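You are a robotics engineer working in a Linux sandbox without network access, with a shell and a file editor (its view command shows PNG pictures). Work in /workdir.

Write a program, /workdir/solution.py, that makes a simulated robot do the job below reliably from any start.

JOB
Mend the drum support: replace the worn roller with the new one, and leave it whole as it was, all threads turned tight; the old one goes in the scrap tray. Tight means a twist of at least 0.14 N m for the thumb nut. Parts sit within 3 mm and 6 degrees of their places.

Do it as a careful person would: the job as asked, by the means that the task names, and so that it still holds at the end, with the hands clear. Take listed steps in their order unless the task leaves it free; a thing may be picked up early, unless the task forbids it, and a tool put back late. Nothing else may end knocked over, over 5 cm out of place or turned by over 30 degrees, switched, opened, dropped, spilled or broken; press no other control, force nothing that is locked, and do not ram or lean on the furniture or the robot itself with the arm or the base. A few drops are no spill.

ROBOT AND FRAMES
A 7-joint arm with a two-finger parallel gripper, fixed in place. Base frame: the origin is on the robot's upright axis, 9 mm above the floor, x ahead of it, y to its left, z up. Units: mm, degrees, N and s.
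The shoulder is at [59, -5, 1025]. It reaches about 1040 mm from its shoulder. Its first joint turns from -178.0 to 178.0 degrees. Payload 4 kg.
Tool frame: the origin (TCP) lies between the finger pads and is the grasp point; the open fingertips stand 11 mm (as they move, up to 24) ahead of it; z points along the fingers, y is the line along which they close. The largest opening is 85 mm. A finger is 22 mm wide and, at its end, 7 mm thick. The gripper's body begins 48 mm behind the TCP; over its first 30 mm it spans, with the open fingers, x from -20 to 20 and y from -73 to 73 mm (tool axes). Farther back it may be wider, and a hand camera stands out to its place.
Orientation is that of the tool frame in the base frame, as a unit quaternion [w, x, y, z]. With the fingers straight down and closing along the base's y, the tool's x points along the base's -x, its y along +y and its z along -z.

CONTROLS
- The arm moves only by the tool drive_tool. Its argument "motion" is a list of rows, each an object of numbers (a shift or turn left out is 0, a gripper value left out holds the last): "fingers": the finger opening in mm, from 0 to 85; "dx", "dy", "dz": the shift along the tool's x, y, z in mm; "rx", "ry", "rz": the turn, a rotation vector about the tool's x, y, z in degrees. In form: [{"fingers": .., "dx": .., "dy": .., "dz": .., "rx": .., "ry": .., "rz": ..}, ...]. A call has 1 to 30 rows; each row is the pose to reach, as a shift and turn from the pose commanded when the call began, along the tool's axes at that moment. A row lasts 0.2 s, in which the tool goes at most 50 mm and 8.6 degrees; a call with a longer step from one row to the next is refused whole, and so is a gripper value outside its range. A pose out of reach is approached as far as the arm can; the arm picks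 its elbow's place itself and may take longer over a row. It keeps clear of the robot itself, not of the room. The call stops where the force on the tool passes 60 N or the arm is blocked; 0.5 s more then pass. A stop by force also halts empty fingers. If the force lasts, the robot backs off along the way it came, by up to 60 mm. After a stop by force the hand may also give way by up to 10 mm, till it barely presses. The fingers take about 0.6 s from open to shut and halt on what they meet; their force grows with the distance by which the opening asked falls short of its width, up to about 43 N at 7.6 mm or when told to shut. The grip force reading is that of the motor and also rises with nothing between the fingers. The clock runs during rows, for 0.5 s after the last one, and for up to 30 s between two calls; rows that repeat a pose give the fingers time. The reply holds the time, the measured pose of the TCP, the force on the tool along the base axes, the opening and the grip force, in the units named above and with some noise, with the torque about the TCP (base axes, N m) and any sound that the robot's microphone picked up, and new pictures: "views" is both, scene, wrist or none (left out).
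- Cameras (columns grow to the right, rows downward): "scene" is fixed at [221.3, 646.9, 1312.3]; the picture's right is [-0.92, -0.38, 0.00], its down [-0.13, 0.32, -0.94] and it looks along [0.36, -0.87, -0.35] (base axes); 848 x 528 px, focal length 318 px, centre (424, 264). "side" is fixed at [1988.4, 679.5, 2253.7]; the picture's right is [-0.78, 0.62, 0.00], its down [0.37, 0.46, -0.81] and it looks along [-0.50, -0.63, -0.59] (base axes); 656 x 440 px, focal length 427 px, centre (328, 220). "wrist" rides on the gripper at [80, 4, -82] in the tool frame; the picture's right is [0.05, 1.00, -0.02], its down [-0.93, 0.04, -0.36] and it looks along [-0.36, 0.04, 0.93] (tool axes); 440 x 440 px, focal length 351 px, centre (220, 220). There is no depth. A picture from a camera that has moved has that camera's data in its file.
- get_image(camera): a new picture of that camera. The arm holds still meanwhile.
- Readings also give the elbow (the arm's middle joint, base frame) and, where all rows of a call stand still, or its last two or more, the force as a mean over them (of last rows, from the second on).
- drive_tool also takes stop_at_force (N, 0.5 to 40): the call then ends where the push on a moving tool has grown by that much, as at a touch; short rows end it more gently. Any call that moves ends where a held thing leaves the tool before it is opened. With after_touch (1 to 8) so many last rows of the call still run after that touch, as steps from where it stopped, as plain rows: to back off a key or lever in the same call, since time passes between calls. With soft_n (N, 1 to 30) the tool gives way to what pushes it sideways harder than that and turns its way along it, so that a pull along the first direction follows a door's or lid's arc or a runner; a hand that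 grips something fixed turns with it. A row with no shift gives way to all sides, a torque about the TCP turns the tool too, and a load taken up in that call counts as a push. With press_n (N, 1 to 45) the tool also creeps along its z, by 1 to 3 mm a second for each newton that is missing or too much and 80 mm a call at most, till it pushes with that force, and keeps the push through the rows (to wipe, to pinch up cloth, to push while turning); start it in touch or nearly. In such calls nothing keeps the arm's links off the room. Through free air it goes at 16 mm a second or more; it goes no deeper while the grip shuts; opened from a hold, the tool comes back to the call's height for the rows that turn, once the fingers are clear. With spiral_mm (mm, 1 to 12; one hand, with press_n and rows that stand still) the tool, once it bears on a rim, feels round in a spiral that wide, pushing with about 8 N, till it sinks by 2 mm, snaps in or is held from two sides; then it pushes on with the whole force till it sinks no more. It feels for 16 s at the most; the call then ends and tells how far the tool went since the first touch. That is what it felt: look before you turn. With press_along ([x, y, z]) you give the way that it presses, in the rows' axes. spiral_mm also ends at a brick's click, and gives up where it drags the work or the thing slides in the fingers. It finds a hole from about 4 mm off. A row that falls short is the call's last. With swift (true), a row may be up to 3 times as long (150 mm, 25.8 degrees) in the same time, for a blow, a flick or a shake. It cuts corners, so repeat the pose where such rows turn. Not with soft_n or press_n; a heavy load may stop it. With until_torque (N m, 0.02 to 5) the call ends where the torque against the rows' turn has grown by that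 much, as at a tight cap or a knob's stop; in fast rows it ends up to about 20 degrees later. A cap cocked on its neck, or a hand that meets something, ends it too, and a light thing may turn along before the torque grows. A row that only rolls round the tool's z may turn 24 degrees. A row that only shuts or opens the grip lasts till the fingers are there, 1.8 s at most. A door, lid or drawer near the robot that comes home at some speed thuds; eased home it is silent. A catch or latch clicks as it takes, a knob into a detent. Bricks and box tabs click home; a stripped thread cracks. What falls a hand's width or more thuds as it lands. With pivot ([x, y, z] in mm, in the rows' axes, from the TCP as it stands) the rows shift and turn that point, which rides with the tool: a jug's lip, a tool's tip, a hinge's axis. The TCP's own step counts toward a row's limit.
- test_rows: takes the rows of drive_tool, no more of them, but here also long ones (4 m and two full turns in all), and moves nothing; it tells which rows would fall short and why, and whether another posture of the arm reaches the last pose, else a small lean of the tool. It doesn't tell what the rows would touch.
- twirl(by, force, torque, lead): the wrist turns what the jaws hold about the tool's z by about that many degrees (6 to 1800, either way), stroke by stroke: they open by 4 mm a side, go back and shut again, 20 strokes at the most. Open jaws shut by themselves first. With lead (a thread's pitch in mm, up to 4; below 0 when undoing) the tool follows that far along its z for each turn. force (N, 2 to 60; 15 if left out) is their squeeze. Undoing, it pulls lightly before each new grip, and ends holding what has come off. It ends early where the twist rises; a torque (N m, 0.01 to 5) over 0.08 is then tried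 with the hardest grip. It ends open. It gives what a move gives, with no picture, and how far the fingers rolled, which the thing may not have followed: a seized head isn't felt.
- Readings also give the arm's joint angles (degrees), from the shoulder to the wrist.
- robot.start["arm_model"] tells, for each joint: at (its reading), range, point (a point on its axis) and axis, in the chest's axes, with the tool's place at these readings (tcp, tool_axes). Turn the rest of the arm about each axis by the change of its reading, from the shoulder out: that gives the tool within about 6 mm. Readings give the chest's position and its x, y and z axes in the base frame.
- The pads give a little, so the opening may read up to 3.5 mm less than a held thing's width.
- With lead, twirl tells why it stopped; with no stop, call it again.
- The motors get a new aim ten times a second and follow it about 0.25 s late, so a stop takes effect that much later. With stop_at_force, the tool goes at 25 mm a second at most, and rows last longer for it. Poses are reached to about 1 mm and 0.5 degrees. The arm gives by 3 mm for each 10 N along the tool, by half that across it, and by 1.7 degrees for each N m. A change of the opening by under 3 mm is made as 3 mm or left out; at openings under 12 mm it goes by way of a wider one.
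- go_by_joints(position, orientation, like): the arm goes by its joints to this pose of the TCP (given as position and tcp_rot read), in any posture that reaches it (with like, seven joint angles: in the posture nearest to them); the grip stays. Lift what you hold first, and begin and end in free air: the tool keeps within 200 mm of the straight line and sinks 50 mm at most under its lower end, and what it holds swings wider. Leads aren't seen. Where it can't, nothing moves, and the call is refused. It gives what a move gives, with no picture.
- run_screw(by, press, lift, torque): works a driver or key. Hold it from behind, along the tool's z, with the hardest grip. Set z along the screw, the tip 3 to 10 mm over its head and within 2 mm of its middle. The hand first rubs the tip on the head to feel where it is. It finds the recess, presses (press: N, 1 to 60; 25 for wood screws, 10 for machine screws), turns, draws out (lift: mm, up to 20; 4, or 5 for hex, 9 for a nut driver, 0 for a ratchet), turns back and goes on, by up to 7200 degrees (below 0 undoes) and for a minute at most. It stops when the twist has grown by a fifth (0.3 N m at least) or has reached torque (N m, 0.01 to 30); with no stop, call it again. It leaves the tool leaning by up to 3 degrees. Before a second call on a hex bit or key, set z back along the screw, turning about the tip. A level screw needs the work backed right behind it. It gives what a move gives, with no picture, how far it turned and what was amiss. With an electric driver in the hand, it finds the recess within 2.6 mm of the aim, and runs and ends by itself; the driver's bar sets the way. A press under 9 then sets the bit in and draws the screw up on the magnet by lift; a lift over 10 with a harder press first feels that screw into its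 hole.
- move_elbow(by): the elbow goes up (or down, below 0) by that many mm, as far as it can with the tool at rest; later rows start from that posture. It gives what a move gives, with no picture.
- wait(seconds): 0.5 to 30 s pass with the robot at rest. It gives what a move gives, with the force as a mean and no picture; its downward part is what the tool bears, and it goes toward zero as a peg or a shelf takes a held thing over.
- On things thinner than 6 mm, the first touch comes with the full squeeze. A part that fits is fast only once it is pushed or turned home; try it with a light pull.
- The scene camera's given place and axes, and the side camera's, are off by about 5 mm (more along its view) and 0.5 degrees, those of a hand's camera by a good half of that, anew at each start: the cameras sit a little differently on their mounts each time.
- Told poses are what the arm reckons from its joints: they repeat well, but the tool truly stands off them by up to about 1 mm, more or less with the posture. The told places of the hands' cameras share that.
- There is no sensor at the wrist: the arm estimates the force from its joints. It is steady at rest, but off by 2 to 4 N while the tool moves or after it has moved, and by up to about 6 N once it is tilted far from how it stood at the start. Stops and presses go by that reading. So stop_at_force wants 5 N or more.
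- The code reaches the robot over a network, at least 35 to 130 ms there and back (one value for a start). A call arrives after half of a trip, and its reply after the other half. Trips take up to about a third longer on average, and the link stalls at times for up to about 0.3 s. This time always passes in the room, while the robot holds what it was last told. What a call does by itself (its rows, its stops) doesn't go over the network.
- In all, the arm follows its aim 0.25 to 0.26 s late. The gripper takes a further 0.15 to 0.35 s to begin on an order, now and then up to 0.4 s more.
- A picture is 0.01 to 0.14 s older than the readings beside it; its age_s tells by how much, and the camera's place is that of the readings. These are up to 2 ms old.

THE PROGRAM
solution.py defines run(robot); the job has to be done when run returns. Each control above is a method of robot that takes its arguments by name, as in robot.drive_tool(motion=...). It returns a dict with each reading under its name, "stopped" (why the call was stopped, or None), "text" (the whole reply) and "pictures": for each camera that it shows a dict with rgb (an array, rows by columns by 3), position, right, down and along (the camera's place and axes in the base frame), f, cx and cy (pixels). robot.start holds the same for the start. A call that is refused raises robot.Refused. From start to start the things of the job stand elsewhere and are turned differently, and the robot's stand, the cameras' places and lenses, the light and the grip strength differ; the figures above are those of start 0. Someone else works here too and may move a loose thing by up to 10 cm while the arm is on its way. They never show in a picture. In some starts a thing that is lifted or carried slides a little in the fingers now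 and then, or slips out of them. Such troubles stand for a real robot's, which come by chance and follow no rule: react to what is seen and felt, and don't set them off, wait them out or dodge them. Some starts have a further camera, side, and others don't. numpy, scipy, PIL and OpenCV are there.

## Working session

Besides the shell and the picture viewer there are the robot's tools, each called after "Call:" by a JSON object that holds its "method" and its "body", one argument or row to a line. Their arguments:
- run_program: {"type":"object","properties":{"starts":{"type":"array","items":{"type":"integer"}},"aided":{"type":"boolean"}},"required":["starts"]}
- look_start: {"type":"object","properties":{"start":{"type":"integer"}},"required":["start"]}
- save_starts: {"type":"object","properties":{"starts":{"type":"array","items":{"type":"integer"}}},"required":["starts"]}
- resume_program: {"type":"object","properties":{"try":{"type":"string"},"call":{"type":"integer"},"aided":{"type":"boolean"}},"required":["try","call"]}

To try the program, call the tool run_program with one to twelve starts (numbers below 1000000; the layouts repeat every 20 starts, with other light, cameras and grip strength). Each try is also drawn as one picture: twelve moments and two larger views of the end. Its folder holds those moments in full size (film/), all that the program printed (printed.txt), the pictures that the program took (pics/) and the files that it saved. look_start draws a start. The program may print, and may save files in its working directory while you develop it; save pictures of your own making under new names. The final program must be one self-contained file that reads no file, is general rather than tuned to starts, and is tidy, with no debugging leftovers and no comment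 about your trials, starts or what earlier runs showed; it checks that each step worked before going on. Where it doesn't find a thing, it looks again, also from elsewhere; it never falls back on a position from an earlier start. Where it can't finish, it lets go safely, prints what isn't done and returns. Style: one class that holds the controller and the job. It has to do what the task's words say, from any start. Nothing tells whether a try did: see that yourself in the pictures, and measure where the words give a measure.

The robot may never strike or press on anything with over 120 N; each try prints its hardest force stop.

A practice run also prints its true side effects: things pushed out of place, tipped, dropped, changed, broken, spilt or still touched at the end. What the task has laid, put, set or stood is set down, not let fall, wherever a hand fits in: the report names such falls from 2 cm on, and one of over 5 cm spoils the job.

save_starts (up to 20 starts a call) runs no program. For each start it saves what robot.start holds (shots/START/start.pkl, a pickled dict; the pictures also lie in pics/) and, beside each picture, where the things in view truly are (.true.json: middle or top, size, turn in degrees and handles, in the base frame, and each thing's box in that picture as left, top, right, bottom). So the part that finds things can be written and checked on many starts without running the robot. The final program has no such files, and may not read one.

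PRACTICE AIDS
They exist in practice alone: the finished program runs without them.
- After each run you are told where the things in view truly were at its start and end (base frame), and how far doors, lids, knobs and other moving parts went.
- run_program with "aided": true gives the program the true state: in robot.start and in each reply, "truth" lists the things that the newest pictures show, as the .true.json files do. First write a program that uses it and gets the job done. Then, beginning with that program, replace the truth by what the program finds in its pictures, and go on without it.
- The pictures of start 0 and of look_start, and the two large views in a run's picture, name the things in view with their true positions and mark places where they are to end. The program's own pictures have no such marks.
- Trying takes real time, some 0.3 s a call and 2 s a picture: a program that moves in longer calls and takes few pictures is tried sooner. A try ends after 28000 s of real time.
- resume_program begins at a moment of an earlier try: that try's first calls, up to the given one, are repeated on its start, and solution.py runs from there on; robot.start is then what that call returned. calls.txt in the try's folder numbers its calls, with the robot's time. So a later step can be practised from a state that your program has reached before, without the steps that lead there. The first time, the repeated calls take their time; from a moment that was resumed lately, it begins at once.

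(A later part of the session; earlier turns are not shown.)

View /workdir/pics/m0.png

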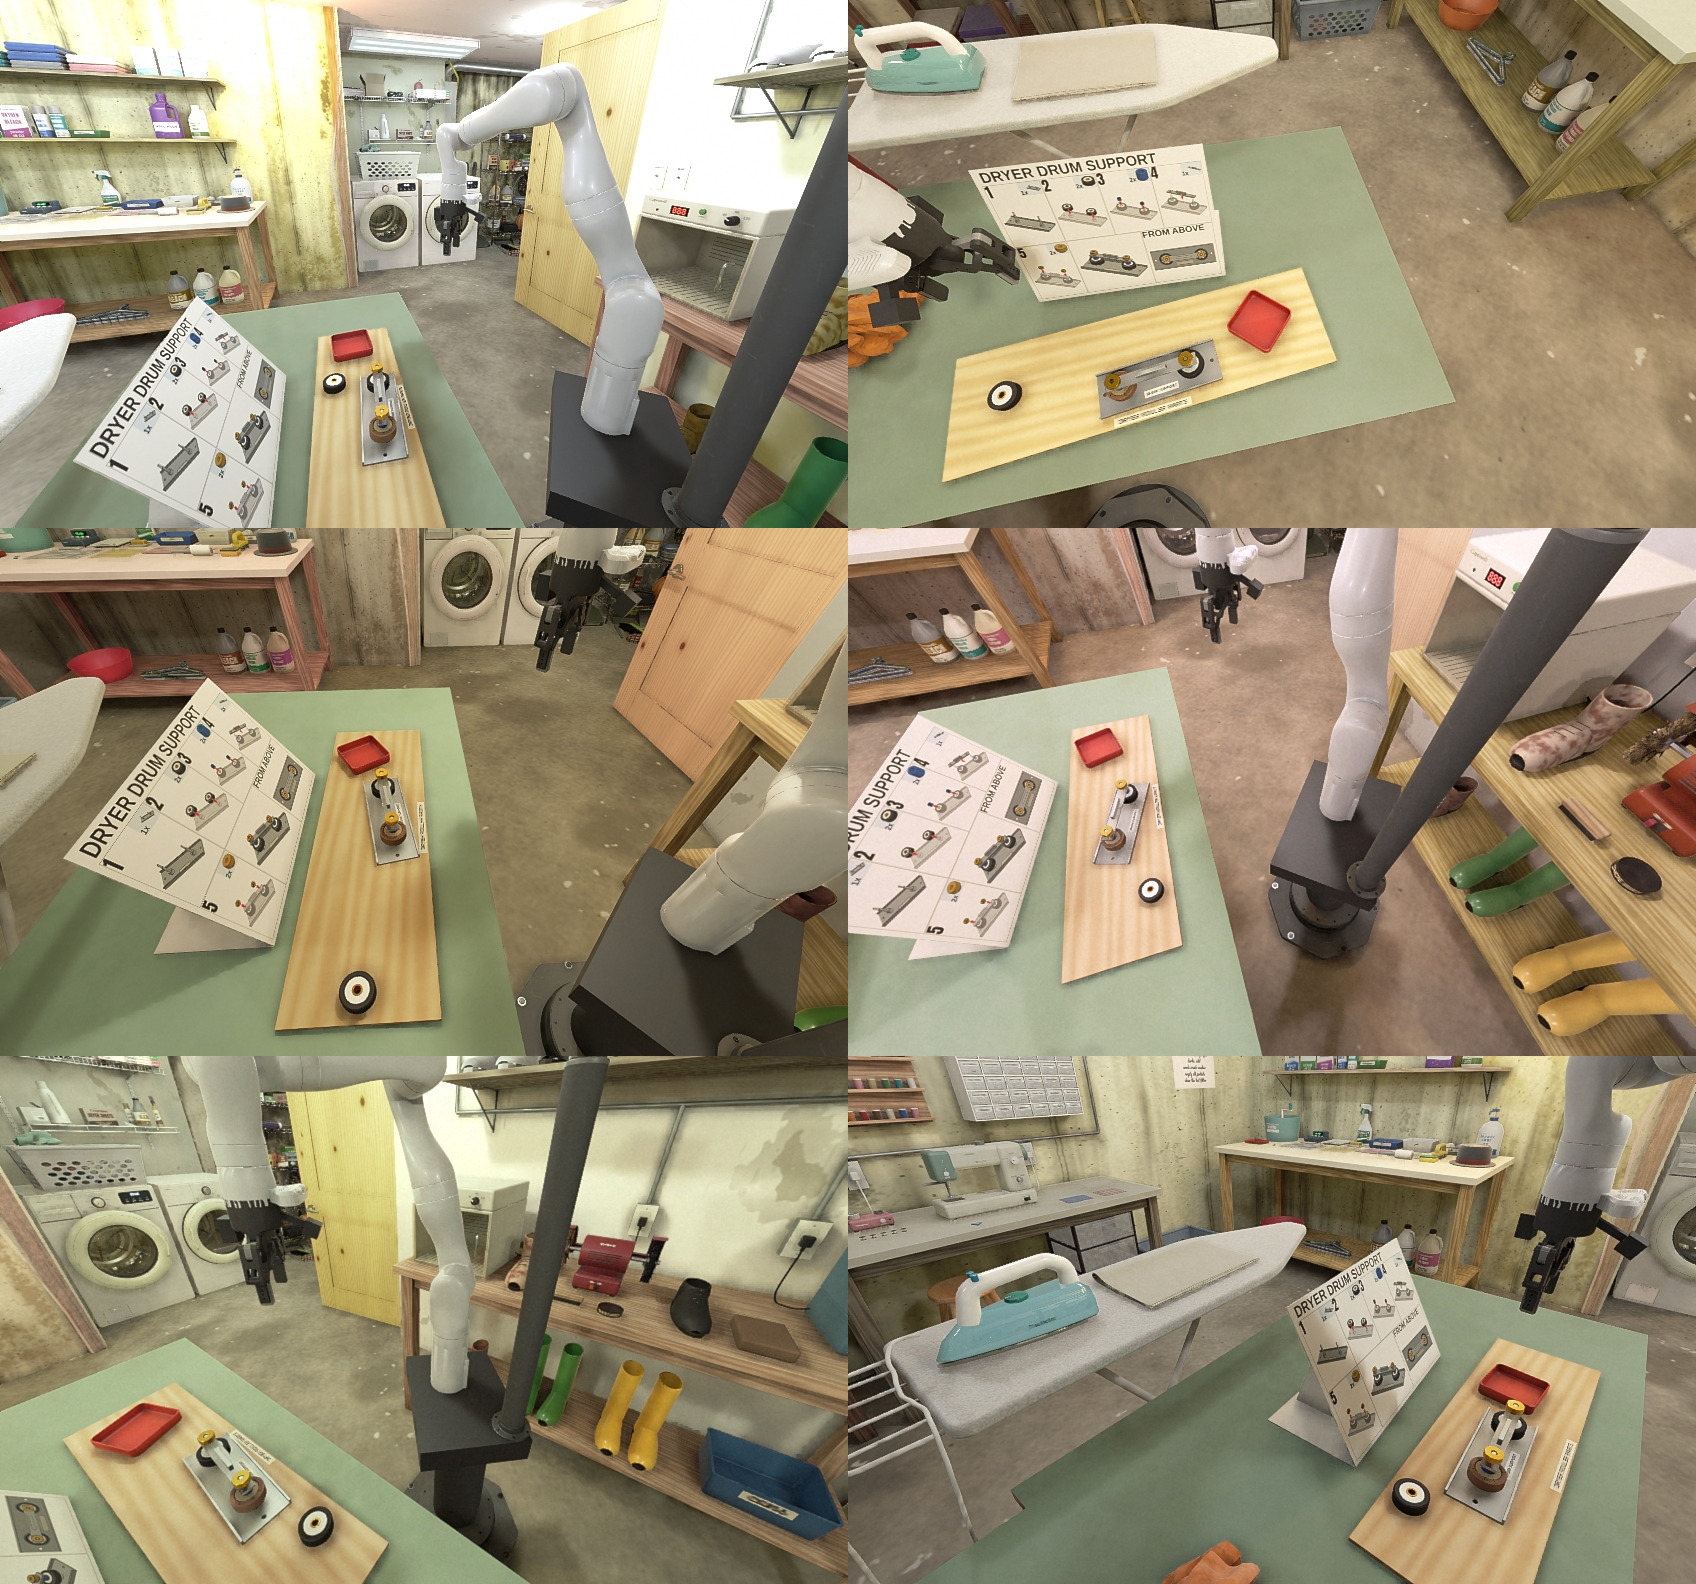

